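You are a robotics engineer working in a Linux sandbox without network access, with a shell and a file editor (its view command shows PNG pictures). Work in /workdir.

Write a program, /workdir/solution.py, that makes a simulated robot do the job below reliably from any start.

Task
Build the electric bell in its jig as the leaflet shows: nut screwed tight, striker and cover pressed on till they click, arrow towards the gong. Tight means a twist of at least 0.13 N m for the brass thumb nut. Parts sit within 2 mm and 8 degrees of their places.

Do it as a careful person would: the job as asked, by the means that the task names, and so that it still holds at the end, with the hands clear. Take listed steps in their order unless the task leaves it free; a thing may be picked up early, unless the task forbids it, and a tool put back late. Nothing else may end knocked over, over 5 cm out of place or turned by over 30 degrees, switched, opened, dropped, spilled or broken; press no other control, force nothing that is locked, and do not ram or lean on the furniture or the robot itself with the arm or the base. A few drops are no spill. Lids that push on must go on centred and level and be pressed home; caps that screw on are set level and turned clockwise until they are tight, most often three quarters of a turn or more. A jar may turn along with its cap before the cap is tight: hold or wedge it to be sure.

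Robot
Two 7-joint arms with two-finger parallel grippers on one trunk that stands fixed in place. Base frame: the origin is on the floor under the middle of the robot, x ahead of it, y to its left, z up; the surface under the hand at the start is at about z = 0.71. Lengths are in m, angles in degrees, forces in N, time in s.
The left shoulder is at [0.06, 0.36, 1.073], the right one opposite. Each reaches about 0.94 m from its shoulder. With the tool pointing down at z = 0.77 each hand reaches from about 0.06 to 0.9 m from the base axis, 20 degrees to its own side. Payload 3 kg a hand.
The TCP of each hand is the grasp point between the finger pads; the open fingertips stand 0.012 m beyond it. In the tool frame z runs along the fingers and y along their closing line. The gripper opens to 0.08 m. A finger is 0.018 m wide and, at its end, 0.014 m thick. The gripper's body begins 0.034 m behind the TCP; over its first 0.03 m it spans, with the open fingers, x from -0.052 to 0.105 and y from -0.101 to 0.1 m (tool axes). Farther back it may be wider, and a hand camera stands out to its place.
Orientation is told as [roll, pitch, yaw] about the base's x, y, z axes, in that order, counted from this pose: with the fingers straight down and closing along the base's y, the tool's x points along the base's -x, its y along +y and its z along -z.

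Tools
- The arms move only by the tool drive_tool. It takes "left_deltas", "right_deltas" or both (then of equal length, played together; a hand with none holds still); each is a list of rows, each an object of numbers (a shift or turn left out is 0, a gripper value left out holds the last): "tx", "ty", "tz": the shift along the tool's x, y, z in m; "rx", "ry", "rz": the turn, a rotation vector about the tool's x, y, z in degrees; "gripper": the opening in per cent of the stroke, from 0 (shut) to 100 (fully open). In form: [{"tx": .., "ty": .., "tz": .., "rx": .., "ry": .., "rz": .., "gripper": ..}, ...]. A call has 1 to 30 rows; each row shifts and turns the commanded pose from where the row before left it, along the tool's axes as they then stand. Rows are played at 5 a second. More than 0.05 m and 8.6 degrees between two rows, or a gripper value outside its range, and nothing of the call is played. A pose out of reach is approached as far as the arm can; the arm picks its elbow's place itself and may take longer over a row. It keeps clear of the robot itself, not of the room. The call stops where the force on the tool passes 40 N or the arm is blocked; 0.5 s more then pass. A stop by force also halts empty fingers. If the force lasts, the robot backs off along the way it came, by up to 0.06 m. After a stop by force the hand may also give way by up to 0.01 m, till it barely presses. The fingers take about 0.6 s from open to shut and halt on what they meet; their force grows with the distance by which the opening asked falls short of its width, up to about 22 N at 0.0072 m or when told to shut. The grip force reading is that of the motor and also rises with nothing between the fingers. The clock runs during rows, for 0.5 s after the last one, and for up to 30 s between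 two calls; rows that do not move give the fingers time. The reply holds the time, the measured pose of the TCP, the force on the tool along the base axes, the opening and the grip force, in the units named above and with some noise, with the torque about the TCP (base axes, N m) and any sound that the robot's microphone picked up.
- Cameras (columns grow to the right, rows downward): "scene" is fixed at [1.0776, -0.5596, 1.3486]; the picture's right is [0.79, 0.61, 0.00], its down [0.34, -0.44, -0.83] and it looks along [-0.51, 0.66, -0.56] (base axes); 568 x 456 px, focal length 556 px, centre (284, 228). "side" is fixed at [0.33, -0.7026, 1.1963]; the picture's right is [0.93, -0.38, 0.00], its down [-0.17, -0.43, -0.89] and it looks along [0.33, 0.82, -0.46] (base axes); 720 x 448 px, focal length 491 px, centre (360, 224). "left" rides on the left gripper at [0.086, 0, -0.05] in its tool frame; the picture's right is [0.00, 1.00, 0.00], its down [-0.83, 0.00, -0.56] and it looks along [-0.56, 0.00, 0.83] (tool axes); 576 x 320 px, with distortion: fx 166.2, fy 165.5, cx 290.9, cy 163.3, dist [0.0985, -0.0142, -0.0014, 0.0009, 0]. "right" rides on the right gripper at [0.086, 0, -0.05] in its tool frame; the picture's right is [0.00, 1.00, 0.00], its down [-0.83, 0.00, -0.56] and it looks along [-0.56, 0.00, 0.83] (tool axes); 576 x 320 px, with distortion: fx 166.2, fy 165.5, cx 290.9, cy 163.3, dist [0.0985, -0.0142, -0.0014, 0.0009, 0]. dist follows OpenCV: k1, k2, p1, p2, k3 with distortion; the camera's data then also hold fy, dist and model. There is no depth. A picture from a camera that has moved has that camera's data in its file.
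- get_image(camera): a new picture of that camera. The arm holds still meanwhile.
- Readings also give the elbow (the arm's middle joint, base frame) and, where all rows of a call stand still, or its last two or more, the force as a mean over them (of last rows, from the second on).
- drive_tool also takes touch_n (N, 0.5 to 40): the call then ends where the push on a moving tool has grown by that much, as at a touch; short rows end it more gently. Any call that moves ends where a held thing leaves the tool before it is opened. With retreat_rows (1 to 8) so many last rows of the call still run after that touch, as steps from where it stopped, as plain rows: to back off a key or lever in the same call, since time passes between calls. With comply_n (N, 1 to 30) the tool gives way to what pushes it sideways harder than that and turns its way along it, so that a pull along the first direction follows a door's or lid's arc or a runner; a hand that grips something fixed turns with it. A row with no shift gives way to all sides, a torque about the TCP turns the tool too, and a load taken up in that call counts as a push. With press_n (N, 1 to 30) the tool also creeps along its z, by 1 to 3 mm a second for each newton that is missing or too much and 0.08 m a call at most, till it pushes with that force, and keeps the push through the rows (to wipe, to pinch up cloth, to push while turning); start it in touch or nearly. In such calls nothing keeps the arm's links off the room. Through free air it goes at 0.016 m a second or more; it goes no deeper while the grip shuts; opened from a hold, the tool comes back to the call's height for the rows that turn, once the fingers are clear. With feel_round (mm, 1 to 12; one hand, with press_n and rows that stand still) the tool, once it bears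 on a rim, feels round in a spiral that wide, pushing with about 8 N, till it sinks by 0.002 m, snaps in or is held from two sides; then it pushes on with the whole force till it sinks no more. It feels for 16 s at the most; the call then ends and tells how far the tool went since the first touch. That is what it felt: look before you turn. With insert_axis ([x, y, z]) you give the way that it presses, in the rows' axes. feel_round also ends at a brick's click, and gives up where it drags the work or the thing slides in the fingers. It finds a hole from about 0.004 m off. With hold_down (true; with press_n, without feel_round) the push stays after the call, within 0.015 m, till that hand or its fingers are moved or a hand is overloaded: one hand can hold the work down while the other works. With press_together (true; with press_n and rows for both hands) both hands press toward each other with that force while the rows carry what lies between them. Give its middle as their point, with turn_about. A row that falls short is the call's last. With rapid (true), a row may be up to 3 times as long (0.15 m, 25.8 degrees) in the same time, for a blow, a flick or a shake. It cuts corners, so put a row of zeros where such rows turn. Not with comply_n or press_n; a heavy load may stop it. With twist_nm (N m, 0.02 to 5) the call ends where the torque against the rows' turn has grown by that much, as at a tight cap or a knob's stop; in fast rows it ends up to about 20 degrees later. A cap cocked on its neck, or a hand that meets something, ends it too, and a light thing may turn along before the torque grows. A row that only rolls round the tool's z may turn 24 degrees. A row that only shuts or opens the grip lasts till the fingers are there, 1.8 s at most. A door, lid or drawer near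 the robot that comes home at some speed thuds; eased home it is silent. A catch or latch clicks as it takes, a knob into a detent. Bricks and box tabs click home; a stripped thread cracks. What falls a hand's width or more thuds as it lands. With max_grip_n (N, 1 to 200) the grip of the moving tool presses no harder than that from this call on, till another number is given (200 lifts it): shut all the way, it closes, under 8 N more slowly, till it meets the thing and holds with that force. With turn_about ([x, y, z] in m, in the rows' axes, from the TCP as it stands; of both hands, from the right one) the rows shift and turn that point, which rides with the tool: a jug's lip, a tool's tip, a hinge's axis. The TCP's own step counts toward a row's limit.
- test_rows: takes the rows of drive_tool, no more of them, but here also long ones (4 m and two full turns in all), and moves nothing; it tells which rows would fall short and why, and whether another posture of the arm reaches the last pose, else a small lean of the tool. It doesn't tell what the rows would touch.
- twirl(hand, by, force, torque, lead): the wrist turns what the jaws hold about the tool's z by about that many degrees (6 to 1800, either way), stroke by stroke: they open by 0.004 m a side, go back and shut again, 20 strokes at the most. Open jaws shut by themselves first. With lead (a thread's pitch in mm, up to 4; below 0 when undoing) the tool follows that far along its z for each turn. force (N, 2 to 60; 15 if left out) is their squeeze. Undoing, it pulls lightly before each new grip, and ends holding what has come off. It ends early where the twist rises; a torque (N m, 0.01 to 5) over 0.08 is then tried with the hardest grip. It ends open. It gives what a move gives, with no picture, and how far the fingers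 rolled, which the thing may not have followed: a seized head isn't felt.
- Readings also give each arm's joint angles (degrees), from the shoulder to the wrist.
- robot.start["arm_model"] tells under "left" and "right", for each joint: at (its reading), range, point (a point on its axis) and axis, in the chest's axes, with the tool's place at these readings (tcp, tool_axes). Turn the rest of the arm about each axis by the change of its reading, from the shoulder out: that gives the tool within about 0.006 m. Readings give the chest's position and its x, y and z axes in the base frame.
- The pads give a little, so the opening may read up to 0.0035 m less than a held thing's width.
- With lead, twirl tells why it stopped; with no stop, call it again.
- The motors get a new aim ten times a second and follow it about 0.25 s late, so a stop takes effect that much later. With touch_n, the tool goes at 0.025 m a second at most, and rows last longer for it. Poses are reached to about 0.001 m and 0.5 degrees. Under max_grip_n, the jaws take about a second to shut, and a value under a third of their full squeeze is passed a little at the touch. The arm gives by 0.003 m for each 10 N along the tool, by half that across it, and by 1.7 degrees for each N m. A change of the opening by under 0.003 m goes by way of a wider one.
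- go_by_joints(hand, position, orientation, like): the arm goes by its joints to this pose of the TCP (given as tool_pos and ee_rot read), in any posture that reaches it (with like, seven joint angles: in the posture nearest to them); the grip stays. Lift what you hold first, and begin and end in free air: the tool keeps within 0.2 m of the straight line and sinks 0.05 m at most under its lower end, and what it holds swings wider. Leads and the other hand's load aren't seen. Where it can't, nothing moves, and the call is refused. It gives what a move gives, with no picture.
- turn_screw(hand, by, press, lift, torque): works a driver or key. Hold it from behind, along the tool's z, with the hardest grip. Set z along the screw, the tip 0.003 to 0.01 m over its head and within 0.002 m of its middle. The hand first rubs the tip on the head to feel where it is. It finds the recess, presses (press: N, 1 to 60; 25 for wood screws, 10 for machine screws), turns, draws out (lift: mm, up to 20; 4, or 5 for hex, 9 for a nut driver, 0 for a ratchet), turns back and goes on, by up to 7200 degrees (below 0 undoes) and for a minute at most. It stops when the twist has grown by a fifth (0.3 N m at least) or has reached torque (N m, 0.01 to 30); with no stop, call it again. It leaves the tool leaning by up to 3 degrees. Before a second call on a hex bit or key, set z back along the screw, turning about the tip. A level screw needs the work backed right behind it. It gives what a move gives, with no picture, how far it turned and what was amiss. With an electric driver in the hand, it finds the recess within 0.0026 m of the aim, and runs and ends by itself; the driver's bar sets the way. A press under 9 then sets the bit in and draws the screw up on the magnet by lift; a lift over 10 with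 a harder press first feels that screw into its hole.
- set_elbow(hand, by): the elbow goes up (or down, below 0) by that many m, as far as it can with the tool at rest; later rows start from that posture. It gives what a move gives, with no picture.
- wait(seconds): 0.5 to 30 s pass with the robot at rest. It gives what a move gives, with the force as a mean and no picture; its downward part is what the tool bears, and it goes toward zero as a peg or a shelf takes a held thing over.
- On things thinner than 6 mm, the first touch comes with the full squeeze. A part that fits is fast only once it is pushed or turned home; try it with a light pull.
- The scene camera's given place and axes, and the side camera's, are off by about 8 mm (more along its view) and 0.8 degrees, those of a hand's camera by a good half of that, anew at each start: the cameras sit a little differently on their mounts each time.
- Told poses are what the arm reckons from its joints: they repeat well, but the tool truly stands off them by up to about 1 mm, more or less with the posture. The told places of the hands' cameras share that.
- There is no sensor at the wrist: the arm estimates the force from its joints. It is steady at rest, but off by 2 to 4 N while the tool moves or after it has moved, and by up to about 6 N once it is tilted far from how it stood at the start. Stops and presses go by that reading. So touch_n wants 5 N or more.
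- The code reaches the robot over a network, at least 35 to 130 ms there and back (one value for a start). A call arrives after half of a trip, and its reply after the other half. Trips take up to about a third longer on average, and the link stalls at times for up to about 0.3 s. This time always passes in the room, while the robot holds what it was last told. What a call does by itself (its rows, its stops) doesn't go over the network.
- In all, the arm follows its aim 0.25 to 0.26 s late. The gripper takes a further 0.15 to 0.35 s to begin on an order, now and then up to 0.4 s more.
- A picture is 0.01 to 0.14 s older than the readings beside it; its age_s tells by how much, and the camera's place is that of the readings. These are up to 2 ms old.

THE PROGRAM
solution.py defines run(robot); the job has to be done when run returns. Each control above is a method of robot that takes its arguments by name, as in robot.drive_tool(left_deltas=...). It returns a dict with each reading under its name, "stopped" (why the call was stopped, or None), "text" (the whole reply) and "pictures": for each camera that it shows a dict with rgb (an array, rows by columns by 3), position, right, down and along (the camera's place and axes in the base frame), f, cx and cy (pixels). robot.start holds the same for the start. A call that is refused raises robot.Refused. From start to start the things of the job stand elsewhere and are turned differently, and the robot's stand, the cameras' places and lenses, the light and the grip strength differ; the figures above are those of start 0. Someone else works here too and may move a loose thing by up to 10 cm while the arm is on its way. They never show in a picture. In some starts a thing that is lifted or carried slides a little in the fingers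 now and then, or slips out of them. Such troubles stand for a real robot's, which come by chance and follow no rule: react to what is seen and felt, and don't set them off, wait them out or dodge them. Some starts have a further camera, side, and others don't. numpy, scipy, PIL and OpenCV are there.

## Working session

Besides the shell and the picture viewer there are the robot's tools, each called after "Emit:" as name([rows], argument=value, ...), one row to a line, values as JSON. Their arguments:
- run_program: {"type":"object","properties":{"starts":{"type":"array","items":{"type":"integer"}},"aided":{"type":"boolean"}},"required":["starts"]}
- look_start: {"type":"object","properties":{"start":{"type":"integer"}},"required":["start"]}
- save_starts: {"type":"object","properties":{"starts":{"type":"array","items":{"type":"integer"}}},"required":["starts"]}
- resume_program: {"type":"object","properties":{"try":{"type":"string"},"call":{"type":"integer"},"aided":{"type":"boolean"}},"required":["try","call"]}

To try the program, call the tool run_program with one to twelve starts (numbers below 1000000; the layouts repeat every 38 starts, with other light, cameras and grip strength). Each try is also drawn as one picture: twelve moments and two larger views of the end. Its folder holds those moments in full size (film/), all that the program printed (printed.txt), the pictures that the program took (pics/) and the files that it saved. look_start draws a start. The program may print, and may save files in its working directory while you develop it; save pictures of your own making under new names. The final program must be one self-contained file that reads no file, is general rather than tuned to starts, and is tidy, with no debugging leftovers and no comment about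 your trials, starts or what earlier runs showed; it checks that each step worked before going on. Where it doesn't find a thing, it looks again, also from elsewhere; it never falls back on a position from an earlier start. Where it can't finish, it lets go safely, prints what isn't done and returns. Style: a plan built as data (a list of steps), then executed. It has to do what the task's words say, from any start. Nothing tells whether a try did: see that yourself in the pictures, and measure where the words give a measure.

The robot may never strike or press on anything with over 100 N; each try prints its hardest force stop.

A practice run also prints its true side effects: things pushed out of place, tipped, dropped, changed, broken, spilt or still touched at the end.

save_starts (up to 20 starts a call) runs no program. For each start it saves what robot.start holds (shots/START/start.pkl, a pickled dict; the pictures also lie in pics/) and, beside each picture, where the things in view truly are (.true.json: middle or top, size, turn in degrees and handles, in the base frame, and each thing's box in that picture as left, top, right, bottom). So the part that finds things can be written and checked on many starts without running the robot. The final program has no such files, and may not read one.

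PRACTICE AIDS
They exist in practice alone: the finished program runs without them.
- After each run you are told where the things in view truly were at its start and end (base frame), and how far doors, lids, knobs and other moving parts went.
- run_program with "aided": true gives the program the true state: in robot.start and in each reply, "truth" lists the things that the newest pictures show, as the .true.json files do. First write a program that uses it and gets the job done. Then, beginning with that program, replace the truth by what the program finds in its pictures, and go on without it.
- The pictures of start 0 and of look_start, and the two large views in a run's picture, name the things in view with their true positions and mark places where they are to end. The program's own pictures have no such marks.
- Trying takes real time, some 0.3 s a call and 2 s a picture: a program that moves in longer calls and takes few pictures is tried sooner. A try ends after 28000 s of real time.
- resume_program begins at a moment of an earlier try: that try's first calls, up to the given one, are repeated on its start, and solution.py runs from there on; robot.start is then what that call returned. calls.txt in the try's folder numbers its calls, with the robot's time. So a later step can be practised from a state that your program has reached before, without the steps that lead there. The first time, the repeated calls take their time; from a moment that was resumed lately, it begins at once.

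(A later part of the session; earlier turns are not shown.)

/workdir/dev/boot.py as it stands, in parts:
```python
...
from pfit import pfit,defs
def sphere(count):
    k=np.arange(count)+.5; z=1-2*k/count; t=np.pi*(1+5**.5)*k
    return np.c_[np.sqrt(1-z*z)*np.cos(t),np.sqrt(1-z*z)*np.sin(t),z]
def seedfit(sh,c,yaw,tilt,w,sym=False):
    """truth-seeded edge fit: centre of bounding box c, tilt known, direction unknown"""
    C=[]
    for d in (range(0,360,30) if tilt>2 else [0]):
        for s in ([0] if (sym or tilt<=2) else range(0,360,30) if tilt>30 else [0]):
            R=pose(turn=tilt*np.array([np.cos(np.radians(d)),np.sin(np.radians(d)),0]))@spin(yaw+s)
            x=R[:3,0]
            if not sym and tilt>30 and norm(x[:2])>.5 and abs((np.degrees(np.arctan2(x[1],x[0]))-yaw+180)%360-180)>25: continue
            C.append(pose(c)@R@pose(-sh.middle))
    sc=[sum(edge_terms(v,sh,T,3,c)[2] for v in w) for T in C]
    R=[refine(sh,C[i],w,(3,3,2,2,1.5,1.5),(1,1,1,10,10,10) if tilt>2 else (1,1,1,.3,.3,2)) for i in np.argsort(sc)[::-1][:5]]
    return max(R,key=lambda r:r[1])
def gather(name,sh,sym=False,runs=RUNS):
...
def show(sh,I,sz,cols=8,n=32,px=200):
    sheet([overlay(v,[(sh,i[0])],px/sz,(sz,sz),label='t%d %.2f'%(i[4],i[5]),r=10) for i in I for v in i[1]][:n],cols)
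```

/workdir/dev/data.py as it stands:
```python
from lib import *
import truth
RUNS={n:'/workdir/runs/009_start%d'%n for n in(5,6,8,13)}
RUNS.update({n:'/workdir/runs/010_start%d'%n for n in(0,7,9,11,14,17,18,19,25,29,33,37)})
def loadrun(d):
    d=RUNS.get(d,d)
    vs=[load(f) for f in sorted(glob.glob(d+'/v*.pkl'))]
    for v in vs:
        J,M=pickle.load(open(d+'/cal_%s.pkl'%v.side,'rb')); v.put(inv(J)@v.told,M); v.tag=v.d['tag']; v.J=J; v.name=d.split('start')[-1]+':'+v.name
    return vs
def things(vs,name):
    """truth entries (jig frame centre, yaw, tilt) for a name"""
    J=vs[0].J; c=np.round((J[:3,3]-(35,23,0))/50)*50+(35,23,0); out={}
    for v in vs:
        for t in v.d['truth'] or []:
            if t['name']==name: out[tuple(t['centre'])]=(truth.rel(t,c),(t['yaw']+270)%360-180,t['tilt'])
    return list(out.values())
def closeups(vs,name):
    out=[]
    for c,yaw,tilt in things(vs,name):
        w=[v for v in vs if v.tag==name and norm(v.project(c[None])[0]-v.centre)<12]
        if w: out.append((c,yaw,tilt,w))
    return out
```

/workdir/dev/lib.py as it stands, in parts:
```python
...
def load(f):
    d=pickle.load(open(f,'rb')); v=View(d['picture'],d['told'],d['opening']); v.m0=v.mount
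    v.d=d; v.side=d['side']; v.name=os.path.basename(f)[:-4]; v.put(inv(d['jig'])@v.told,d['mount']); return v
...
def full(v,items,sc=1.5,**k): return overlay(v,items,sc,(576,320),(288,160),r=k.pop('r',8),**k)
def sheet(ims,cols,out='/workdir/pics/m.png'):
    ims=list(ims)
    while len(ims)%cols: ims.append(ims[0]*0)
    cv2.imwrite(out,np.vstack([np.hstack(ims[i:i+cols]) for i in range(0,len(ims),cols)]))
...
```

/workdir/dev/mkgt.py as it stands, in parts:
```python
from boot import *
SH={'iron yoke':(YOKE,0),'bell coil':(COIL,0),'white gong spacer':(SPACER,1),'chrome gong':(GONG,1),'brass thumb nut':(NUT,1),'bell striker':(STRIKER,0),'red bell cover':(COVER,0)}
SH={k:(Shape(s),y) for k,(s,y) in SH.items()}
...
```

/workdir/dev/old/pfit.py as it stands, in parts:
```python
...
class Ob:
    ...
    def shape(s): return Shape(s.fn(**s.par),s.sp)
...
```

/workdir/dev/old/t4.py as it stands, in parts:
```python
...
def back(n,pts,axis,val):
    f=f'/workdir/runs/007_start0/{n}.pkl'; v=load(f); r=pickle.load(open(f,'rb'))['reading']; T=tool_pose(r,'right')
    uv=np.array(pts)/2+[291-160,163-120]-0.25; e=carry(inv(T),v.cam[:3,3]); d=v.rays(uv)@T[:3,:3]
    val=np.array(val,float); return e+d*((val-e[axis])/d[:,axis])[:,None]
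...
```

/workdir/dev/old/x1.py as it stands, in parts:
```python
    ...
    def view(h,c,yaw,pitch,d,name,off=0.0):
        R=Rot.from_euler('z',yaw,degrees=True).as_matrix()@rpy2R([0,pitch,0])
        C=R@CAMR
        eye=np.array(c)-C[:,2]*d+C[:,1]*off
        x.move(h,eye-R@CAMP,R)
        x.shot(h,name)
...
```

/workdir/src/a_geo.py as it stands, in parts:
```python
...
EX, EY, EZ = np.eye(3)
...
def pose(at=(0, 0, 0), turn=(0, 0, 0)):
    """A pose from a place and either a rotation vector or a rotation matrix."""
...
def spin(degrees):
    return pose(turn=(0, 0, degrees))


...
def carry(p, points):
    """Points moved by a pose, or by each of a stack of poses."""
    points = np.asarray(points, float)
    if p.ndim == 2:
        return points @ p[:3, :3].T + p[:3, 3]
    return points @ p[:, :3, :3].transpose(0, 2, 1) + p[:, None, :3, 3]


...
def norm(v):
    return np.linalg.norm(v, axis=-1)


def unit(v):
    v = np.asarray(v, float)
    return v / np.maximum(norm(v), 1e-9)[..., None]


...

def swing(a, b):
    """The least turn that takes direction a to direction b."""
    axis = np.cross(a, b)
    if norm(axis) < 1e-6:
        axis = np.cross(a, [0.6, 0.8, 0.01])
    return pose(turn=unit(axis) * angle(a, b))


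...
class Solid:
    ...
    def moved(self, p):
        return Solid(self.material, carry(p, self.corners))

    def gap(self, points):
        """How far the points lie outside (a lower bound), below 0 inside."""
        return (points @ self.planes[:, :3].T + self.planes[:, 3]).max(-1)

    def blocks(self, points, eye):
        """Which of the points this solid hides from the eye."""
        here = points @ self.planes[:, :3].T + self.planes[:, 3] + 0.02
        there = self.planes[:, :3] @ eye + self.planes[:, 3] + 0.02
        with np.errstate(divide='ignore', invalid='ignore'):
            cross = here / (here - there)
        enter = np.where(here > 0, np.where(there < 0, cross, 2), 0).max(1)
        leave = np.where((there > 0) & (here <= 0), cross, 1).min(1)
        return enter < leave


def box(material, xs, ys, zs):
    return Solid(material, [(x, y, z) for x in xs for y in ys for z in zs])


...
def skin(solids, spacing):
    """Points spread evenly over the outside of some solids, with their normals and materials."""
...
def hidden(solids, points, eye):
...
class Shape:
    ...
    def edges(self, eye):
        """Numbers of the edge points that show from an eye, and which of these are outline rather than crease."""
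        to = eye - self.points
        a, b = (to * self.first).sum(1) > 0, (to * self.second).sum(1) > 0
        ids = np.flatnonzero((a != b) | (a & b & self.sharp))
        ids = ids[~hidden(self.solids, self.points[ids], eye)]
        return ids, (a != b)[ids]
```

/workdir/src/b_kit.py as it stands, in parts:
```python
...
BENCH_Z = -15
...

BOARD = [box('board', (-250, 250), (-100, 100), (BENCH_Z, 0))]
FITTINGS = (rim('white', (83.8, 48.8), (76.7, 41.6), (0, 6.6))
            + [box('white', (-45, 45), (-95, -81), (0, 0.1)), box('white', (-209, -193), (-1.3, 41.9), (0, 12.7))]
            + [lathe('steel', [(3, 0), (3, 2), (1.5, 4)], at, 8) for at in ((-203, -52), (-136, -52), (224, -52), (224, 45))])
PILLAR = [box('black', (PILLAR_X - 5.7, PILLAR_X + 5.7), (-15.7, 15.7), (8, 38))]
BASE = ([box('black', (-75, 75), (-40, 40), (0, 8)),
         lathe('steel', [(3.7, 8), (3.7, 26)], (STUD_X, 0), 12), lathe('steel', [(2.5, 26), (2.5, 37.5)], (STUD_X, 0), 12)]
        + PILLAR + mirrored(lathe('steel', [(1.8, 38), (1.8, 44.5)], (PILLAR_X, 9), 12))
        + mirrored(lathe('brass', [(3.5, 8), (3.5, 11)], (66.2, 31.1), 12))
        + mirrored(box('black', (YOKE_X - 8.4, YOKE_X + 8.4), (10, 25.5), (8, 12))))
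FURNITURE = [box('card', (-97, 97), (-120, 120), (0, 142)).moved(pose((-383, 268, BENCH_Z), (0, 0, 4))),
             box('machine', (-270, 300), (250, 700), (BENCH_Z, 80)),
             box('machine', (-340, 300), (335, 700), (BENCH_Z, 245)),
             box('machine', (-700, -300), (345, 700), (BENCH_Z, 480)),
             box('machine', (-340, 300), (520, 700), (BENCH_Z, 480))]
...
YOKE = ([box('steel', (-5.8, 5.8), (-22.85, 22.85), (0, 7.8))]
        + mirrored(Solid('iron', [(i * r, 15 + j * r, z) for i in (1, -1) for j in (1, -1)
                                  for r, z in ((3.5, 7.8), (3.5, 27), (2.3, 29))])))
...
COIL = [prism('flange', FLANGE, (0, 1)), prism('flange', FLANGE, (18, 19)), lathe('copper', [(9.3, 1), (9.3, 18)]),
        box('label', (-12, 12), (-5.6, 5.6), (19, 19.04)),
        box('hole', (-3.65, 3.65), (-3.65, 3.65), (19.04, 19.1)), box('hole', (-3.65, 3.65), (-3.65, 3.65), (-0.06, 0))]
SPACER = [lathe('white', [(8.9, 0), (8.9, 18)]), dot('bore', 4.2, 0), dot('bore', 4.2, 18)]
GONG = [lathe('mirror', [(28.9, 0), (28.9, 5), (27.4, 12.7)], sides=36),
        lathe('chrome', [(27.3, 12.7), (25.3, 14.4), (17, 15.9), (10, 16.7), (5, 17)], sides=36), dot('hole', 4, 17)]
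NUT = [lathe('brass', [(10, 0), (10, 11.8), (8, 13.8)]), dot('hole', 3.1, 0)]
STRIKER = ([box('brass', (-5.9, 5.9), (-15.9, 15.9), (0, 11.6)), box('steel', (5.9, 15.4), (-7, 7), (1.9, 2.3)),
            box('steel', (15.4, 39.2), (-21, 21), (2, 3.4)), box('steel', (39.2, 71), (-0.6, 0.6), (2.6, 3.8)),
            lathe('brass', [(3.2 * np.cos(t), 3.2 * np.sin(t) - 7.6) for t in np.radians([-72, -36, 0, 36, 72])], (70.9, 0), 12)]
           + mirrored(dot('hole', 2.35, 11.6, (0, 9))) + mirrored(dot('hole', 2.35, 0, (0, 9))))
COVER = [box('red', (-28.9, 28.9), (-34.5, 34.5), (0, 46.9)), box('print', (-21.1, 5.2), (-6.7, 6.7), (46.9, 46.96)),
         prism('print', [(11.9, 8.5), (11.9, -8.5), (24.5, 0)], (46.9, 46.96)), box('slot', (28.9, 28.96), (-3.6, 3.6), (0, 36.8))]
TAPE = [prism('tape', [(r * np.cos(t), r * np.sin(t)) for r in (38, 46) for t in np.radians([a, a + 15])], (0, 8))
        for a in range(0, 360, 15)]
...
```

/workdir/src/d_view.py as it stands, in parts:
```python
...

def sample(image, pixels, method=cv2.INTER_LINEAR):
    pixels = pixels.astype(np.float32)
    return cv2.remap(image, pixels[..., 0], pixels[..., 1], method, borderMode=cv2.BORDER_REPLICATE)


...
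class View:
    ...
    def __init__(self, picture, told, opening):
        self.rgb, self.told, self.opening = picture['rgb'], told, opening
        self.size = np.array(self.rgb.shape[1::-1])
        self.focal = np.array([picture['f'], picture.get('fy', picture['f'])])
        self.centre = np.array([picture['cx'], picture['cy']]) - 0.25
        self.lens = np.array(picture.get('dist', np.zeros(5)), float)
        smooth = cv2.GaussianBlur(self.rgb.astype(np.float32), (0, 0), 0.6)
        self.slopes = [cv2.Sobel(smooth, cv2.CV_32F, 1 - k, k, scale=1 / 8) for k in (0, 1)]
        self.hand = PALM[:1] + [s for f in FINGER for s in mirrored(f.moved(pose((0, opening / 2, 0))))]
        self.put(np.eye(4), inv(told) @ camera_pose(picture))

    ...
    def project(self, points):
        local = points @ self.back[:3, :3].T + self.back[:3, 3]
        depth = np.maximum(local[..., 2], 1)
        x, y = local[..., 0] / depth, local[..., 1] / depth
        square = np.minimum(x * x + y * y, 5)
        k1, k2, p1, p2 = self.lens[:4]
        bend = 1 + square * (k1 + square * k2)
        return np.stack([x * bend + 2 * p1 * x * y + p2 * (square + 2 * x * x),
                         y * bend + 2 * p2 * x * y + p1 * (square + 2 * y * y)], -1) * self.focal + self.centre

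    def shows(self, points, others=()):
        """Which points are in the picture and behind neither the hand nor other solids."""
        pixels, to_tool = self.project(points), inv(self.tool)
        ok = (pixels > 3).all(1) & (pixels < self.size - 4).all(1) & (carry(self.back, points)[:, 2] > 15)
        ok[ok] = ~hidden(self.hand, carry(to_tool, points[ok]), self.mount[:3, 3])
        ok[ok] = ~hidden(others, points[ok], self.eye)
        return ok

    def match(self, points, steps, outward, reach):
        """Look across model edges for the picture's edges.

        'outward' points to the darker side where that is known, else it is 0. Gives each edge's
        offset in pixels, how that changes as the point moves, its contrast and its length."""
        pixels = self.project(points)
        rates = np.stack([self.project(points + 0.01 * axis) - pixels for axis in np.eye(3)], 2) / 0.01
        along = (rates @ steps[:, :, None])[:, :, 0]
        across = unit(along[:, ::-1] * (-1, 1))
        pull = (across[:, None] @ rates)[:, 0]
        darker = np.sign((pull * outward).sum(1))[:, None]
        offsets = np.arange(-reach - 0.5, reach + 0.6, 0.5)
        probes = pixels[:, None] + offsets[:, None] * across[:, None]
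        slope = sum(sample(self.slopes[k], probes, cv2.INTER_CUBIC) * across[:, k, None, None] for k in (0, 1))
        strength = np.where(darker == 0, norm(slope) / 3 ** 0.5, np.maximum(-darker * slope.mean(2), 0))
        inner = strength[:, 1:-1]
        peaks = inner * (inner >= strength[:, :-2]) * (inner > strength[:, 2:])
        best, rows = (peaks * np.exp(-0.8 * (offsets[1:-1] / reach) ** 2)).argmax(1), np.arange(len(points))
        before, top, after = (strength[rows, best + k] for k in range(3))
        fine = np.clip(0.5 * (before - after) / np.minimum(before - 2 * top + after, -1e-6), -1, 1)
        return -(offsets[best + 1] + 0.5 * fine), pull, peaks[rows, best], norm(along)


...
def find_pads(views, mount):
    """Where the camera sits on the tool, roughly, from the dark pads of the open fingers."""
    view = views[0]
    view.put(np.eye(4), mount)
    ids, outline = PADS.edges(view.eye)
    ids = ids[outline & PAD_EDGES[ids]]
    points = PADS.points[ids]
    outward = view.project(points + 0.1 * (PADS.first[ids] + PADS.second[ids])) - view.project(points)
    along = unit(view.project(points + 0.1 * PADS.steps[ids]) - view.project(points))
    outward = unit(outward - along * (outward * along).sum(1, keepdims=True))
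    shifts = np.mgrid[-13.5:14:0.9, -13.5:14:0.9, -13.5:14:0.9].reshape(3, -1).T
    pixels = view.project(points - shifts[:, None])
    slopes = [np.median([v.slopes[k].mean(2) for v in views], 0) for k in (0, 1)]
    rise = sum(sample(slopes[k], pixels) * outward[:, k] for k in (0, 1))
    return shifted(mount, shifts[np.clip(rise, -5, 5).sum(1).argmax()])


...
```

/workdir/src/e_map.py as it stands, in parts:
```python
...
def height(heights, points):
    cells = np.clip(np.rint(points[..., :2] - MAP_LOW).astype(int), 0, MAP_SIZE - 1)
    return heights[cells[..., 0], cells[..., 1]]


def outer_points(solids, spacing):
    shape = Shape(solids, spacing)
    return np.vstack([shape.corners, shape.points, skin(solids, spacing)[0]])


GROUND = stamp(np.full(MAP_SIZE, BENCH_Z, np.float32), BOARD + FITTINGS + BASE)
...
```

```bash
cd /workdir/dev && cat > t15.py <<'P'
from data import *
rng=np.random.default_rng(0)
PB=np.c_[rng.uniform(-245,245,3000),rng.uniform(-95,95,3000),np.zeros(3000)]; PB=PB[height(cv2.dilate(GROUND,np.ones((25,25))),PB)<0.05]
PW=np.c_[rng.uniform(-250,400,3000),rng.uniform(-130,240,3000),np.zeros(3000)-15]; PW=PW[height(cv2.dilate(GROUND,np.ones((41,41))),PW)<-14]
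for n in (0,7,9,19,33):
    vs=loadrun(n)
    for s in ('right','left'):
        B=[];W=[];N=[]
        for v in vs:
            if v.side!=s: continue
            for P,o in((PB,B),(PW,W)):
                ok=v.shows(P); o.append(np.median(sample(v.rgb,v.project(P[ok])[None])[0],0)); N.append(ok.sum())
        B=np.array(B);W=np.array(W)
        print(n,s,'board',B[:,1].astype(int),np.median(B,0),'wood',W[:,1].astype(int),np.median(W,0),min(N[::2]))
P
python3 t15.py
```

```text
0 right board [134 143 148 144 150 147 151 142 138 119 142] [127. 143. 150.] wood [102 107 110 111 115 109 115 115 108 106 112] [129. 110.  85.] 374
0 left board [158 140 146 157 139 136 160 113 158 152 130 111 128 136 171] [125. 140. 148.] wood [115 110  96 102 107 110 134  92 111 115 110  91  84  88 118] [127. 110.  85.] 368
7 right board [149 143 134 148 128 135 141 103  96 117 140 125 116] [131. 134. 134.] wood [113 112 112 113 113  98  96 101  99 108 121 107 117] [140. 112.  81.] 200
7 left board [166 155 161 142 127 136 133 167 152 122 128 139] [139.  140.5 140. ] wood [126 123 111 111 110 115 112 128 109 102 112  87] [142.25 111.5   80.  ] 390
9 right board [145 151 155 146 130 144 149 143 140 123] [131.  144.5 154.5] wood [106 113 108 114 102 100 114 103  98  93] [122.5 104.5  82. ] 247
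9 left board [158 159 152 161 154 159 156 151 135 144 146 133 132 152 136] [140. 152. 159.] wood [122 120 108 114 113 115 112 111  97 113 117 105  90 120 112] [134. 113.  87.] 329
19 right board [146 164 152 159 144 158 133 163 150 143 139 140 143 138] [135.   145.   150.25] wood [ 99 120 109 119 115 109 102 111 116 114 112 101 104  96] [134.5 110.   84.5] 188
19 left board [148 124 149 147 143 149 149 118 139 128 137] [134. 143. 152.] wood [110  97 100  97 103  98 114  89 100 101  89] [124. 100.  78.] 448
33 right board [145 156 160 164 149 157 150 135 144 152 141 146] [136.5 149.5 158. ] wood [107 116 109 122 109 113 115 106 120 122 104 113] [135.5 113.   88. ] 245
33 left board [164 143 153 161 150 133 150 136 139 118 117 158] [143.  146.5 149.5] wood [127 112 102 111 108  91 102 109 106  89  87 114] [133.5 107.   79.5] 530
```

```bash
cd /workdir/dev && cat > t16.py <<'P'
from data import *
GT=pickle.load(open('gt.pkl','rb'))
SOL={'iron yoke':YOKE,'bell coil':COIL,'white gong spacer':SPACER,'chrome gong':GONG,'brass thumb nut':NUT,'bell striker':STRIKER,'red bell cover':COVER}
SK={k:skin(s,3 if 'cover' in k else 1.5 if 'gong'==k[-4:] else 1) for k,s in SOL.items()}
rng=np.random.default_rng(0)
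PB=np.c_[rng.uniform(-245,245,3000),rng.uniform(-95,95,3000),np.zeros(3000)]; PB=PB[height(cv2.dilate(GROUND,np.ones((13,13))),PB)<0.05]
PW=np.c_[rng.uniform(-270,400,3000),rng.uniform(-130,245,3000),np.zeros(3000)-15]; PW=PW[height(cv2.dilate(GROUND,np.ones((9,9))),PW)<-14]
FS=skin(FITTINGS+BASE,4)
MIX=np.array([[1/3,1,-.5],[1/3,0,1],[1/3,-1,-.5]])
D={}
for n in RUNS:
    vs=loadrun(n)
    for i,v in enumerate(vs):
        G=[g for g in GT[n] if g['ids'][0]<=i<=g['ids'][-1]]
        sol=[s.moved(g['T']) for g in G for s in SOL[g['name']] if -s.gap(s.middle)>.1]+BOARD+PILLAR
        F=np.log(v.rgb.astype(np.float32)+8)@MIX.astype(np.float32)
        get=lambda P: sample(F,v.project(P)[None])[0] if len(P) else np.zeros((0,3))
        ref=np.median(get(PB[v.shows(PB,sol)]),0); F-=ref
        for k,P in(('board',PB),('wood',PW)):
            P=P[v.shows(P,sol)]; D.setdefault(k,[]).append(get(P[norm(P-v.eye)<330]))
        P,N,M=FS; ok=(unit(v.eye-P)*N).sum(1)>rng.random(len(P)); P,M=P[ok],M[ok]; ok=v.shows(P,sol+BASE[:1])&(norm(P-v.eye)<330)
        for m in set(M[ok]): D.setdefault('bg '+m,[]).append(get(P[ok&(M==m)]))
        for g in G:
            if norm(g['c']-v.eye)>300 or g['q']<.4 and g['tilt']>2: continue
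            P,N,M=SK[g['name']]; P=carry(g['T'],P); N=N@g['T'][:3,:3].T
            ok=(unit(v.eye-P)*N).sum(1)>rng.random(len(P)); P,M=P[ok],M[ok]; ok=v.shows(P,sol)
            for m in set(M[ok]): D.setdefault(g['name'].split()[-1]+' '+m,[]).append(get(P[ok&(M==m)]))
D={k:np.vstack(x) for k,x in D.items()}
pickle.dump(D,open('col.pkl','wb'))
ims=[]
for k,x in sorted(D.items()):
    print('%-18s %7d'%(k,len(x)),np.median(x,0),x.std(0),np.percentile(x[:,0],[5,95]))
    im=[]
    for a,b,ra,rb in((1,0,(-.5,2),(-2.5,1)),(1,2,(-.5,2),(-1,.6))):
        H=np.histogram2d(x[:,b],x[:,a],75,[rb,ra])[0][::-1]; H=(255*(H/H.max())**.35).astype(np.uint8); H=cv2.applyColorMap(cv2.resize(H,(150,150),interpolation=0),cv2.COLORMAP_INFERNO)
        H[:,30]=H[:,30]//2+60; y=int(150*rb[1]/(rb[1]-rb[0])); H[y]=H[y]//2+60; im.append(H)
    im=np.hstack(im); cv2.putText(im,k,(40,12),0,.45,(255,255,255),1); im[:,-1]=255; ims.append(im)
sheet(ims,5)
P
time python3 t16.py
```

```text
bg black            133872 [-0.69  0.18 -0.01] [0.41 0.05 0.02] [-1.65 -0.32]
bg brass              1103 [-0.38  0.76  0.15] [0.42 0.23 0.07] [-1.14  0.21]
bg steel              3993 [-0.58  0.22  0.01] [0.63 0.08 0.02] [-1.63  0.27]
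bg white             62443 [0.26 0.2  0.01] [0.32 0.05 0.01] [-0.52  0.47]
board               390641 [-0.01 -0.    0.  ] [0.13 0.03 0.01] [-0.24  0.13]
coil copper          35620 [-1.48  1.32 -0.01] [0.43 0.49 0.1 ] [-2.08 -0.69]
coil flange          76517 [-1.06  0.15 -0.02] [0.54 0.23 0.04] [-2.05 -0.17]
coil hole             8997 [-2.09  0.23  0.01] [0.77 0.17 0.05] [-2.93 -0.56]
coil label           35533 [-0.12  0.21  0.  ] [0.51 0.07 0.01] [-1.17  0.41]
cover print           3707 [ 0.24  0.23 -0.01] [0.3  0.17 0.07] [-0.4   0.52]
cover red            62909 [-0.78  1.2  -0.45] [0.36 0.25 0.1 ] [-1.31 -0.18]
cover slot            1024 [-1.95  0.97 -0.34] [0.63 0.49 0.23] [-2.71 -0.6 ]
gong chrome         103031 [-0.03  0.16 -0.02] [0.32 0.07 0.03] [-0.65  0.48]
gong hole             2282 [-1.24  0.13 -0.02] [0.61 0.12 0.04] [-2.25 -0.29]
gong mirror          32792 [-0.53  0.19 -0.01] [0.27 0.21 0.04] [-0.99 -0.09]
nut brass            52551 [-0.52  0.92  0.2 ] [0.43 0.28 0.08] [-1.28  0.14]
nut hole               173 [-1.7   1.65  0.27] [0.47 0.42 0.23] [-2.29 -0.8 ]
spacer bore           6297 [-0.88  0.28  0.02] [0.48 0.06 0.02] [-1.59 -0.08]
spacer white         50200 [-0.16  0.22  0.01] [0.42 0.07 0.01] [-0.78  0.43]
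striker brass        55186 [-0.66  0.9   0.2 ] [0.46 0.28 0.08] [-1.36  0.09]
striker hole          2716 [-1.32  1.48  0.33] [0.54 0.33 0.17] [-2.27 -0.56]
striker steel       100995 [-0.2   0.25  0.01] [0.39 0.1  0.02] [-0.85  0.4 ]
wood                159021 [-0.33  0.52  0.03] [0.21 0.06 0.02] [-0.7  -0.06]
yoke iron            40844 [-0.8   0.1  -0.01] [0.29 0.12 0.02] [-1.2  -0.25]
yoke steel           60322 [-0.4   0.21  0.01] [0.41 0.14 0.02] [-1.04  0.27]
real	0m12.475s
user	0m12.458s
sys	0m0.320s
```

View /workdir/pics/m.png

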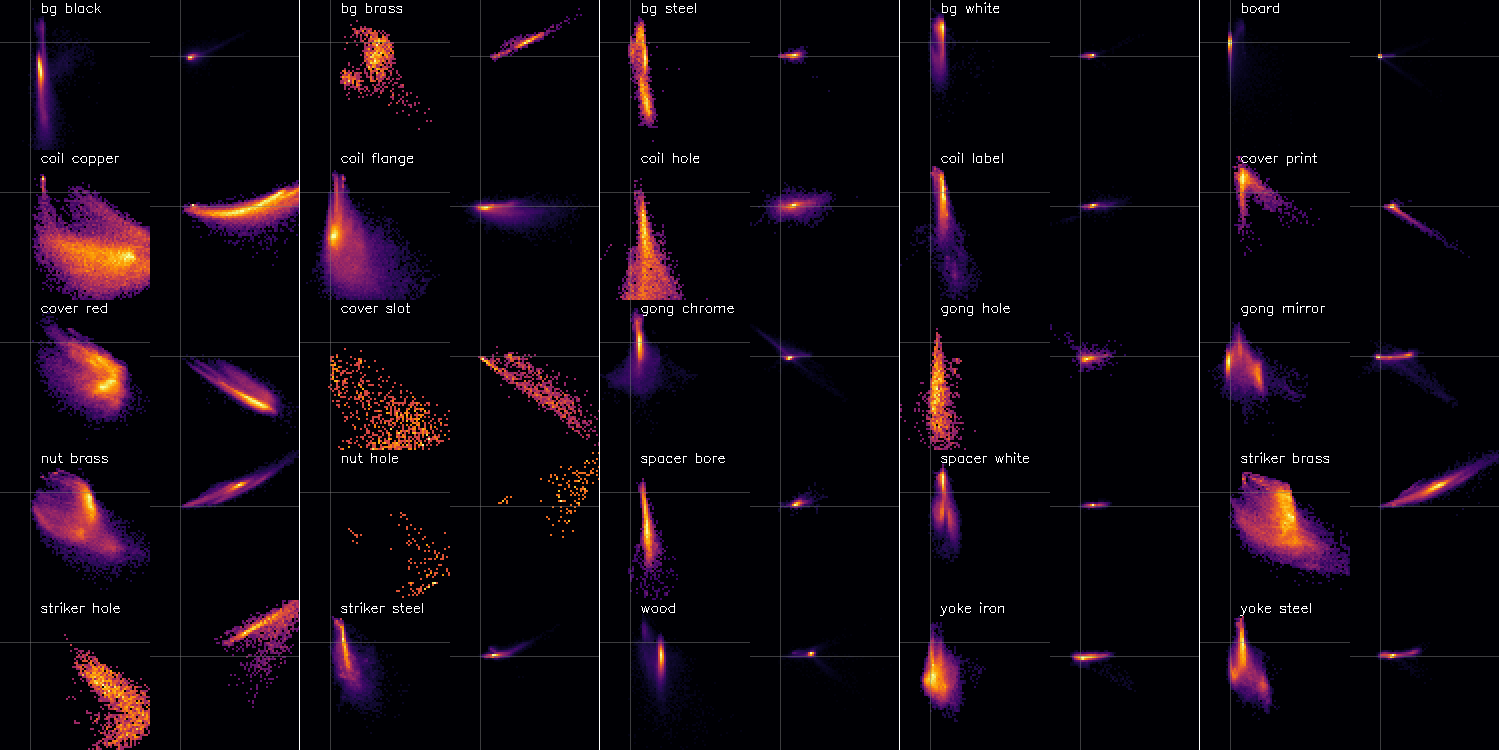

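```bash
cd /workdir && python3 - <<'P'
s=open('src/a_geo.py').read()
s=s.replace('''def swing(a, b):''','''def sphere(count):
    """Directions spread evenly all round."""
    k = np.arange(count) + 0.5
    z, turn = 1 - 2 * k / count, np.pi * (1 + 5 ** 0.5) * k
    return np.c_[np.sqrt(1 - z * z) * np.cos(turn), np.sqrt(1 - z * z) * np.sin(turn), z]


def stack(places, turns):
    """Poses from places and rotation vectors."""
    out = np.tile(np.eye(4), (len(places), 1, 1))
    out[:, :3, :3], out[:, :3, 3] = Rotation.from_rotvec(turns, degrees=True).as_matrix(), places
    return out


def swing(a, b):''')
s=s.replace('''def box(material, xs''','''    def reach(self, eye, rays):
        """How many lengths of each ray it is from the eye to this solid; infinite where the ray misses it."""
        out, to = np.full(len(rays), np.inf, np.float32), self.middle - eye
        near = np.flatnonzero(to @ to - (rays @ to.astype(np.float32)) ** 2 < self.radius ** 2)
        rates = self.planes[:, :3].astype(np.float32) @ rays[near].T + np.float32(1e-9)
        cross = -(self.planes[:, :3] @ eye + self.planes[:, 3]).astype(np.float32)[:, None] / rates
        enter, leave = np.where(rates < 0, cross, 0).max(0), np.where(rates > 0, cross, np.inf).min(0)
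        out[near] = np.where((0 < enter) & (enter < leave), enter, np.inf)
        return out


def box(material, xs''').replace("return enter < leave\n\n\n    def reach","return enter < leave\n\n    def reach")
open('src/a_geo.py','w').write(s)
s=open('src/d_view.py').read()
s=s.replace("self.slopes = [cv2.Sobel(smooth, cv2.CV_32F, 1 - k, k, scale=1 / 8) for k in (0, 1)]","self.slopes = [cv2.Sobel(smooth, cv2.CV_32F, 1 - k, k, scale=FINE / 8).round().astype(np.int16) for k in (0, 1)]")
s=s.replace("def sample(image","FINE = 64                                              # slopes of brightness are kept in such fractions of a level\n\n\ndef sample(image")
s=s.replace("* across[:, k, None, None] for k in (0, 1))\n","* across[:, k, None, None] for k in (0, 1)) / FINE\n")
s=s.replace("slopes = [np.median([v.slopes[k].mean(2) for v in views], 0) for k in (0, 1)]","slopes = [np.median([v.slopes[k].mean(2, np.float32) for v in views], 0) / FINE for k in (0, 1)]")
s=s.replace('''        local = points @ self.back[:3, :3].T + self.back[:3, 3]
        depth = np.maximum(local[..., 2], 1)
        x, y = local[..., 0] / depth, local[..., 1] / depth
        square = np.minimum(x * x + y * y, 5)
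        k1, k2, p1, p2 = self.lens[:4]
        bend = 1 + square * (k1 + square * k2)
        return np.stack([x * bend + 2 * p1 * x * y + p2 * (square + 2 * x * x),
                         y * bend + 2 * p2 * x * y + p1 * (square + 2 * y * y)], -1) * self.focal + self.centre
''','''        return np.stack(self.pixels(*np.moveaxis(points @ self.back[:3, :3].T + self.back[:3, 3], -1, 0)), -1)

    def pixels(self, x, y, depth):
        """Columns and rows of points given in the camera's frame."""
        depth = np.maximum(depth, 1)
        x, y = x / depth, y / depth
        square = np.minimum(x * x + y * y, 5)
        k1, k2, p1, p2, fx, fy, cx, cy = np.r_[self.lens[:4], self.focal, self.centre].tolist()
        bend = 1 + square * (k1 + square * k2) + 2 * p1 * y + 2 * p2 * x
        return (x * bend + p2 * square) * fx + cx, (y * bend + p1 * square) * fy + cy

    def rays(self):
        """The direction that each pixel looks in."""
        wanted = np.mgrid[:self.size[1], :self.size[0]].reshape(2, -1)[::-1].astype(np.float32)
        flat = np.zeros_like(wanted)
        for _ in range(7):
            flat += (wanted - self.pixels(*flat, np.float32(1))) * np.float32(0.8 / self.focal[0])
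        return unit(np.c_[flat.T, np.ones(flat.shape[1])] @ self.back[:3, :3]).astype(np.float32)
''')
open('src/d_view.py','w').write(s)
s=open('src/b_kit.py').read()
s=s.replace("BOARD = [box(","BENCH = [box('wood', (-700, 480), (-135, 700), (BENCH_Z - 30, BENCH_Z))]\nBOARD = [box(")
open('src/b_kit.py','w').write(s)
P
cat > src/g_find.py <<'P'
# ---------------------------------------------------------------- finding parts by their colours and outlines

# Colours are taken against the board's: lightness, warmth (red over blue) and tint (green over both), as logarithms.
# Each row: lightness and its spread, warmth and its spread, tint, its growth with warmth and its spread.
COLOURS = {'board': (0, 0.16, 0, 0.02, 0, 0, 0.01), 'wood': (-0.33, 0.22, 0.52, 0.045, 0.03, 0, 0.015),
           'black': (-0.65, 0.4, 0.18, 0.04, -0.01, 0, 0.015), 'white': (0, 0.42, 0.21, 0.05, 0.01, 0, 0.015),
           'label': (0, 0.4, 0.21, 0.05, 0, 0, 0.015), 'print': (0.25, 0.25, 0.22, 0.07, 0, -0.3, 0.02),
           'tape': (0.05, 0.3, 0.3, 0.05, 0.04, 0, 0.015), 'bore': (-0.85, 0.45, 0.28, 0.06, 0.02, 0, 0.02),
           'steel': (-0.25, 0.4, 0.22, 0.08, 0.01, 0, 0.02), 'iron': (-0.8, 0.28, 0.1, 0.1, -0.01, 0, 0.02),
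           'chrome': (0, 0.3, 0.16, 0.05, -0.02, 0, 0.02), 'mirror': (-0.53, 0.25, 0.19, 0.2, -0.01, 0, 0.025),
           'flange': (-1.05, 0.5, 0.12, 0.14, -0.02, 0, 0.03), 'hole': (-1.8, 0.65, 0.25, 0.3, 0.02, 0.2, 0.05),
           'copper': (-1.45, 0.42, 1.3, 0.5, -0.01, 0.13, 0.06), 'brass': (-0.55, 0.42, 0.9, 0.26, 0.2, 0.27, 0.03),
           'red': (-0.78, 0.36, 1.2, 0.25, -0.45, -0.38, 0.045), 'slot': (-2, 0.6, 1, 0.5, -0.35, -0.42, 0.08),
           'grey': (-0.4, 0.6, 0.22, 0.14, 0, 0, 0.025), 'any': (-0.7, 0.8, 0.5, 0.5, 0, 0, 0.14)}
LAYERS = [m for m in COLOURS if m not in ('board', 'wood', 'black', 'grey', 'any')] + ['around']
SLANTS = 8                                             # directions of edges that are told apart
DIRECTIONS = sphere(220).astype(np.float32)


def likelihood(colours, row):
    light, light_spread, warm, warm_spread, tint, growth, tint_spread = row
    warmer = colours[1] - warm
    far = 1 + (((colours[0] - light) / light_spread) ** 2 + (warmer / warm_spread) ** 2
               + ((colours[2] - tint - growth * warmer) / tint_spread) ** 2) / 5
    return 1 / (np.square(far * far) * (light_spread * warm_spread * tint_spread))


class Clues:
    """For each pixel of a view, how much it speaks for each material and each slant of edge, against what is known."""

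    def __init__(self, view, solids):
        self.view, self.rows = view, int(view.size[1])
        self.known = []
        self.depth = np.full(view.size.prod(), np.inf, np.float32)
        self.owner = np.full(view.size.prod(), -1, np.int16)
        self.add([s.moved(view.tool) for s in view.hand] + BENCH + BOARD + FITTINGS + BASE + FURNITURE + solids)

    def add(self, solids):
        rays = self.view.rays()
        for solid in solids:
            reach = solid.reach(self.view.eye, rays)
            self.owner[reach < self.depth] = len(self.known)
            self.depth = np.minimum(self.depth, reach)
            self.known.append(solid.material)
        self.weigh()

    def weigh(self):
        owner = self.owner.reshape(self.rows, -1)
        border = cv2.morphologyEx(owner, cv2.MORPH_GRADIENT, np.ones((3, 3))) > 0
        border = cv2.dilate(border.astype(np.uint8), cv2.getStructuringElement(cv2.MORPH_CROSS, (3, 3))).ravel() > 0
        names = list(COLOURS)
        behind = np.array([names.index(m if m in names else 'any') for m in self.known + ['any']])[self.owner]
        board, wood = (behind == 0) & ~border, (behind == 1) & ~border
        logs = np.log(cv2.GaussianBlur(self.view.rgb.astype(np.float32), (0, 0), 0.6) + 8).reshape(-1, 3)
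        colours = np.float32([[1 / 3] * 3, [1, 0, -1], [-0.5, 1, -0.5]]) @ logs.T
        middles = [np.median(colours[:, part & (self.depth < 450)][:, ::5], 1) if (part & (self.depth < 450)).sum() > 1500 else None
                   for part in (board, wood)]
        table = dict(COLOURS)
        if middles[0] is None:
            middles[0] = (np.median(colours, 1) if middles[1] is None else middles[1]) - np.float32((-0.33, 0.52, 0.03))
        colours -= middles[0][:, None]
        if middles[1] is not None:
            light, warm, tint = (middles[1] - middles[0]).tolist()
            table['wood'] = (light, 0.22, warm, 0.04, tint, 0, 0.013)
        usual = np.zeros(len(behind), np.float32)
        for number in np.unique(behind):
            here = behind == number
            usual[here] = likelihood(colours[:, here], table[names[number]])
        odd = (likelihood(colours, COLOURS['grey']) + likelihood(colours, COLOURS['any'])) / 2
        usual = np.where(border, (usual + 2 * odd) / 3, usual) + 0.05 * odd
        plain = board | wood
        floor = np.where(plain, -2.5, -1).astype(np.float32)
        layers = [np.clip(np.log(likelihood(colours, COLOURS[m]) / usual + 1e-6), floor, 4) for m in LAYERS[:-1]]
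        layers.append(np.where(plain, np.clip(np.log(1.01 - 0.05 * odd / usual), -2, 0), 0))
        shade = cv2.GaussianBlur(self.view.rgb, (0, 0), 2).reshape(-1, 3).mean(1, np.float32)
        across, down = (s.reshape(-1, 3).astype(np.float32) / FINE * (170 / (shade + 50))[:, None] for s in self.view.slopes)
        xx, xy, yy = ((a * b) @ np.float32([1 / 3] * 3) for a, b in ((across, across), (across, down), (down, down)))
        slopes = [np.sqrt(np.maximum(xx * np.sin(t) ** 2 - 2 * xy * np.sin(t) * np.cos(t) + yy * np.cos(t) ** 2, 0))
                  for t in np.arange(SLANTS, dtype=np.float32) * np.float32(np.pi / SLANTS)]
        top = np.where(plain, 1, np.where(border, 0.3, 0.7)).astype(np.float32)
        for k in range(SLANTS):
            clear = np.maximum(slopes[k] - slopes[k - SLANTS // 2] - 0.7, 0)
            layers.append(5 * (np.minimum(clear / (clear + 4), top) - 0.3))
        self.maps = np.array([(25 * layer).astype(np.int8) for layer in layers])
        self.limit = np.where(behind < 2, 9999, np.minimum(self.depth + 6, 9999)).astype(np.int16)
        frame = np.ones((self.rows, len(behind) // self.rows), bool)
        frame[1:-1, 1:-1] = False
        self.limit[frame.ravel()] = -9999

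    def read(self, local, layers):
        """The clues under points in the camera's frame (poses x 3 x points), and which of the points show."""
        x, y = self.view.pixels(local[:, 0], local[:, 1], local[:, 2])
        columns = len(self.limit) // self.rows
        cells = np.clip(y + 0.5, 0, self.rows - 1).astype(np.int32) * columns + np.clip(x + 0.5, 0, columns - 1).astype(np.int32)
        shown = (norm(local.transpose(0, 2, 1)) < self.limit[cells]) & (local[:, 2] > 15)
        return self.maps[layers, cells] * shown, shown


class Kind(Shape):
    """A kind of part. 'ups' are the directions in it that point up as it lies; 'turns' map it on to itself."""

    def __init__(self, name, solids, key, ups, turns):
        super().__init__(solids)
        self.name, self.key, self.turns = name, key, turns
        self.rests = np.array([swing(unit(up), EZ) @ pose(-self.middle) for up in ups])
        bulk = [s for s in solids if -s.gap(s.middle) > 0.1]
        self.outside = outer_points(bulk, 4)
        self.outside = self.outside[np.unique(np.rint(self.outside / 2.5), axis=0, return_index=True)[1]]
        self.feet = self.outside[np.random.default_rng(0).permutation(len(self.outside))[:260]]
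        self.marks = self.middle + 0.7 * self.radius * np.vstack([np.eye(3), -np.eye(3)])
        if len(turns) > 8:
            self.marks[:, :2] = 0
        surface = skin(solids, self.radius / 22)
        looks = [self.look(self.middle + 200 * direction, *surface) for direction in DIRECTIONS]
        self.spots, self.lines = (np.array(part, np.float32) for part in zip(*looks))

    def look(self, eye, points, normals, materials):
        """Weighted samples of what shows from an eye: spots with their layers, and bits of edge with their directions."""
        chance, sight = np.random.default_rng(0), unit(eye - self.middle)
        areas = np.maximum((unit(eye - points) * normals).sum(1), 0) * (self.radius / 22) ** 2
        areas[areas > 0] *= ~hidden(self.solids, points[areas > 0], eye)
        ids, _ = self.edges(eye)
        across = np.cross(self.steps[ids], sight)
        lengths = norm(across)
        around = np.vstack([self.points[ids] + 2.5 * side * unit(across) for side in (1, -1)])
        free = ~hidden(self.solids, eye + 2 * (around - eye), eye)
        layers = np.r_[[LAYERS.index(m) for m in materials], np.full(len(around), len(LAYERS) - 1)]
        areas = np.r_[areas, 2.5 * np.tile(lengths, 2) * free]
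        odds = areas / np.sqrt(np.bincount(layers, areas)[layers] + 1)
        samples = []
        for rows, sizes, odds in ((np.c_[np.vstack([points, around]), layers], areas, odds),
                                  (np.c_[self.points[ids], unit(self.steps[ids])], 6 * lengths, lengths)):
            marks = (np.arange(200) * 0.618034 + chance.random()) % 1
            picks = np.searchsorted(np.cumsum(odds) / odds.sum(), marks)
            samples.append(np.c_[rows[picks], sizes[picks] / odds[picks] * odds.sum()].T)
        return samples

    def rate(self, poses, clues, count=200):
        """How much the pictures speak for each pose, and the same for each unit of the part that shows."""
        total, seen = np.zeros(len(poses)), np.zeros(len(poses))
        for clue in clues:
            frames = (clue.view.back @ poses).astype(np.float32)
            turn, shift = frames[:, :3, :3], frames[:, :3, 3:]
            middles = turn @ self.middle.astype(np.float32) + shift[:, :, 0]
            which = ((-middles[:, None] @ turn)[:, 0] @ DIRECTIONS.T).argmax(1)
            spots, lines = self.spots[which, :, :count], self.lines[which, :, :count]
            local, along = turn @ lines[:, :3] + shift, turn @ lines[:, 3:6]
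            slant = np.arctan2(along[:, 1] * local[:, 2] - along[:, 2] * local[:, 1], along[:, 0] * local[:, 2] - along[:, 2] * local[:, 0])
            slants = len(LAYERS) + np.rint(slant * (SLANTS / np.pi)).astype(np.int32) % SLANTS
            nearness = (200 / np.maximum(norm(middles), 130)) ** 2 / count
            for places, layers, weights in ((turn @ spots[:, :3] + shift, spots[:, 3].astype(np.int32), spots[:, 4]), (local, slants, lines[:, 6])):
                values, shown = clue.read(places, layers)
                total += nearness * (values * weights).sum(1) / 25
                seen += nearness * (shown * weights).sum(1)
        return total, seen

    def differ(self, poses, other):
        """How far a part is from lying as at another pose, for each pose."""
        others = carry(other @ np.array(self.turns[::max(1, len(self.turns) // 2)]), self.marks)
        return norm(carry(poses, self.marks)[:, None] - others).max(2).min(1)

    def clearance(self, poses, heights):
        feet = carry(poses, self.feet)
        return (feet[..., 2] - height(heights, feet)).min(1)


def likely_places(kind, clues, heights, count):
    """Spots on the bench where the pictures show most of a part's key material."""
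    x, y = np.mgrid[-330:400:3., -140:260:3.]
    points = np.stack([x, y, 0 * x], -1)
    width, total = int(kind.radius * 0.25) * 2 + 1, -np.inf
    for lift in (0.25, 0.6):
        points[..., 2] = cv2.GaussianBlur(height(heights, points), (0, 0), 2) + lift * kind.radius
        votes = 0
        for clue in clues:
            local = carry(clue.view.back, points).transpose(0, 2, 1)
            best = np.max([clue.read(local, LAYERS.index(m))[0] for m in kind.key], 0)
            votes = votes + best * np.minimum(1, 250 / norm(points - clue.view.eye)) ** 2
        total = np.maximum(total, cv2.blur(votes, (width, width)))
    places = []
    for _ in range(count):
        best = np.unravel_index(total.argmax(), total.shape)
        places.append(points[best])
        total[norm(points[..., :2] - points[best][:2]) < max(15, 0.7 * kind.radius)] = -np.inf
    return places


def distinct(kind, poses, scores, gap, count):
    """Numbers of the best poses that differ from each other."""
    order, kept = np.argsort(-scores)[:40 * count], []
    while len(order) and len(kept) < count:
        kept.append(order[0])
        order = order[kind.differ(poses[order], poses[order[0]]) > gap]
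    return kept


def search(kind, clues, heights, places, spread):
    """The poses near some places that suit the pictures best, as (score, pose), best first."""
    chance = np.random.default_rng(len(places))

    def settle(poses, share):
        poses[:, 2, 3] -= share * kind.clearance(poses, heights)
        return poses

    def judge(poses, count):
        scores = []
        for some in np.array_split(poses, 1 + len(poses) * count // 40000):
            total, seen = kind.rate(some, clues, count)
            scores.append(total - seen * np.minimum(0.1 * np.maximum(np.abs(kind.clearance(some, heights)) - 0.7, 0), 1))
        return np.concatenate(scores)

    count = 900 * len(places) + 2500
    spots = np.array(places)[np.arange(count) % len(places)] + chance.normal(0, spread, (count, 3))
    tilts = chance.normal(0, 18, (count, 3)) * (1, 1, 0) * (chance.random((count, 1)) < 0.5)
    rests = kind.rests[np.where(chance.random(count) < 0.3, 0, chance.integers(len(kind.rests), size=count))]
    poses = settle(stack(spots, tilts) @ stack(0 * spots, chance.uniform(0, 360, (count, 1)) * EZ) @ rests, 1)
    scores = judge(poses, 32)
    for keep, brood, step, points in ((160, 8, 4, 32), (100, 10, 3, 40), (60, 14, 2.2, 48), (40, 20, 1.6, 64), (24, 24, 1.2, 80),
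                                      (16, 30, 0.9, 100), (12, 30, 0.6, 200), (10, 30, 0.4, 200)):
        parents = np.repeat(poses[distinct(kind, poses, scores, 0.25 * kind.radius, keep)], brood, 0)
        count, about = len(parents), carry(parents, kind.middle[None])[:, 0]
        steps = chance.normal(0, step * (kind.radius / 20) ** 0.5, (count, 6)) * (chance.random((count, 6)) < 0.6)
        steps[::brood] = 0
        poses = stack(about + steps[:, :3], steps[:, 3:] * 80 / kind.radius) @ stack(-about, 0 * about) @ parents
        poses = settle(poses, (chance.random(count) < 0.6) & (np.arange(count) % brood > 0))
        scores = judge(poses, points)
    return [(scores[k], poses[k]) for k in distinct(kind, poses, scores, 0.25 * kind.radius, 6)]


ROUND = [spin(a) for a in range(0, 360, 15)]
HALF = [spin(0), spin(180)]
KINDS = {kind.name: kind for kind in (
    Kind('cover', COVER, ['red'], [EZ, EX, -EX, EY, -EY, -EZ], [spin(0)]),
    Kind('tape', TAPE, ['tape'], [EZ], ROUND),
    Kind('striker', STRIKER, ['steel', 'brass'], [(0.15, 0, 1), -EZ, (0.1, 1, 0), (0.1, -1, 0)], [spin(0)]),
    Kind('gong', GONG, ['chrome'], [EZ], ROUND),
    Kind('coil', COIL, ['copper', 'flange'], [EZ, -EZ, EX, EY, EX + EY, EX - EY], HALF),
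    Kind('nut', NUT, ['brass'], [EZ, -EZ, EX], ROUND),
    Kind('spacer', SPACER, ['white'], [EZ, EX], [spin(0), pose((0, 0, 18), (180, 0, 0))] * 6),
    Kind('yoke', YOKE, ['steel', 'iron'], [EZ, (1, 0, -0.12), -EZ], HALF))}
P
cd dev && cat > t17.py <<'P'
t0=__import__('time').time()
from data import *
print('import',time.time()-t0)
vs=loadrun(7); t0=time.time()
c=Clues(vs[2],[]); print(time.time()-t0)
ims=[vs[2].rgb[:,:,::-1]]
for m in ('white','steel','chrome','copper','brass','flange','around','tape'):
    ims.append(cv2.applyColorMap((c.maps[LAYERS.index(m)].reshape(320,-1).astype(int)+128).astype(np.uint8),cv2.COLORMAP_JET))
    cv2.putText(ims[-1],m,(3,14),0,.5,(0,0,0),2)
for k in (0,2,4): ims.append(cv2.applyColorMap((c.maps[len(LAYERS)+k].reshape(320,-1).astype(int)+128).astype(np.uint8),cv2.COLORMAP_JET))
sheet(ims,3)
P
python3 t17.py
```

```text
import 8.719026327133179
0.1676478385925293
```

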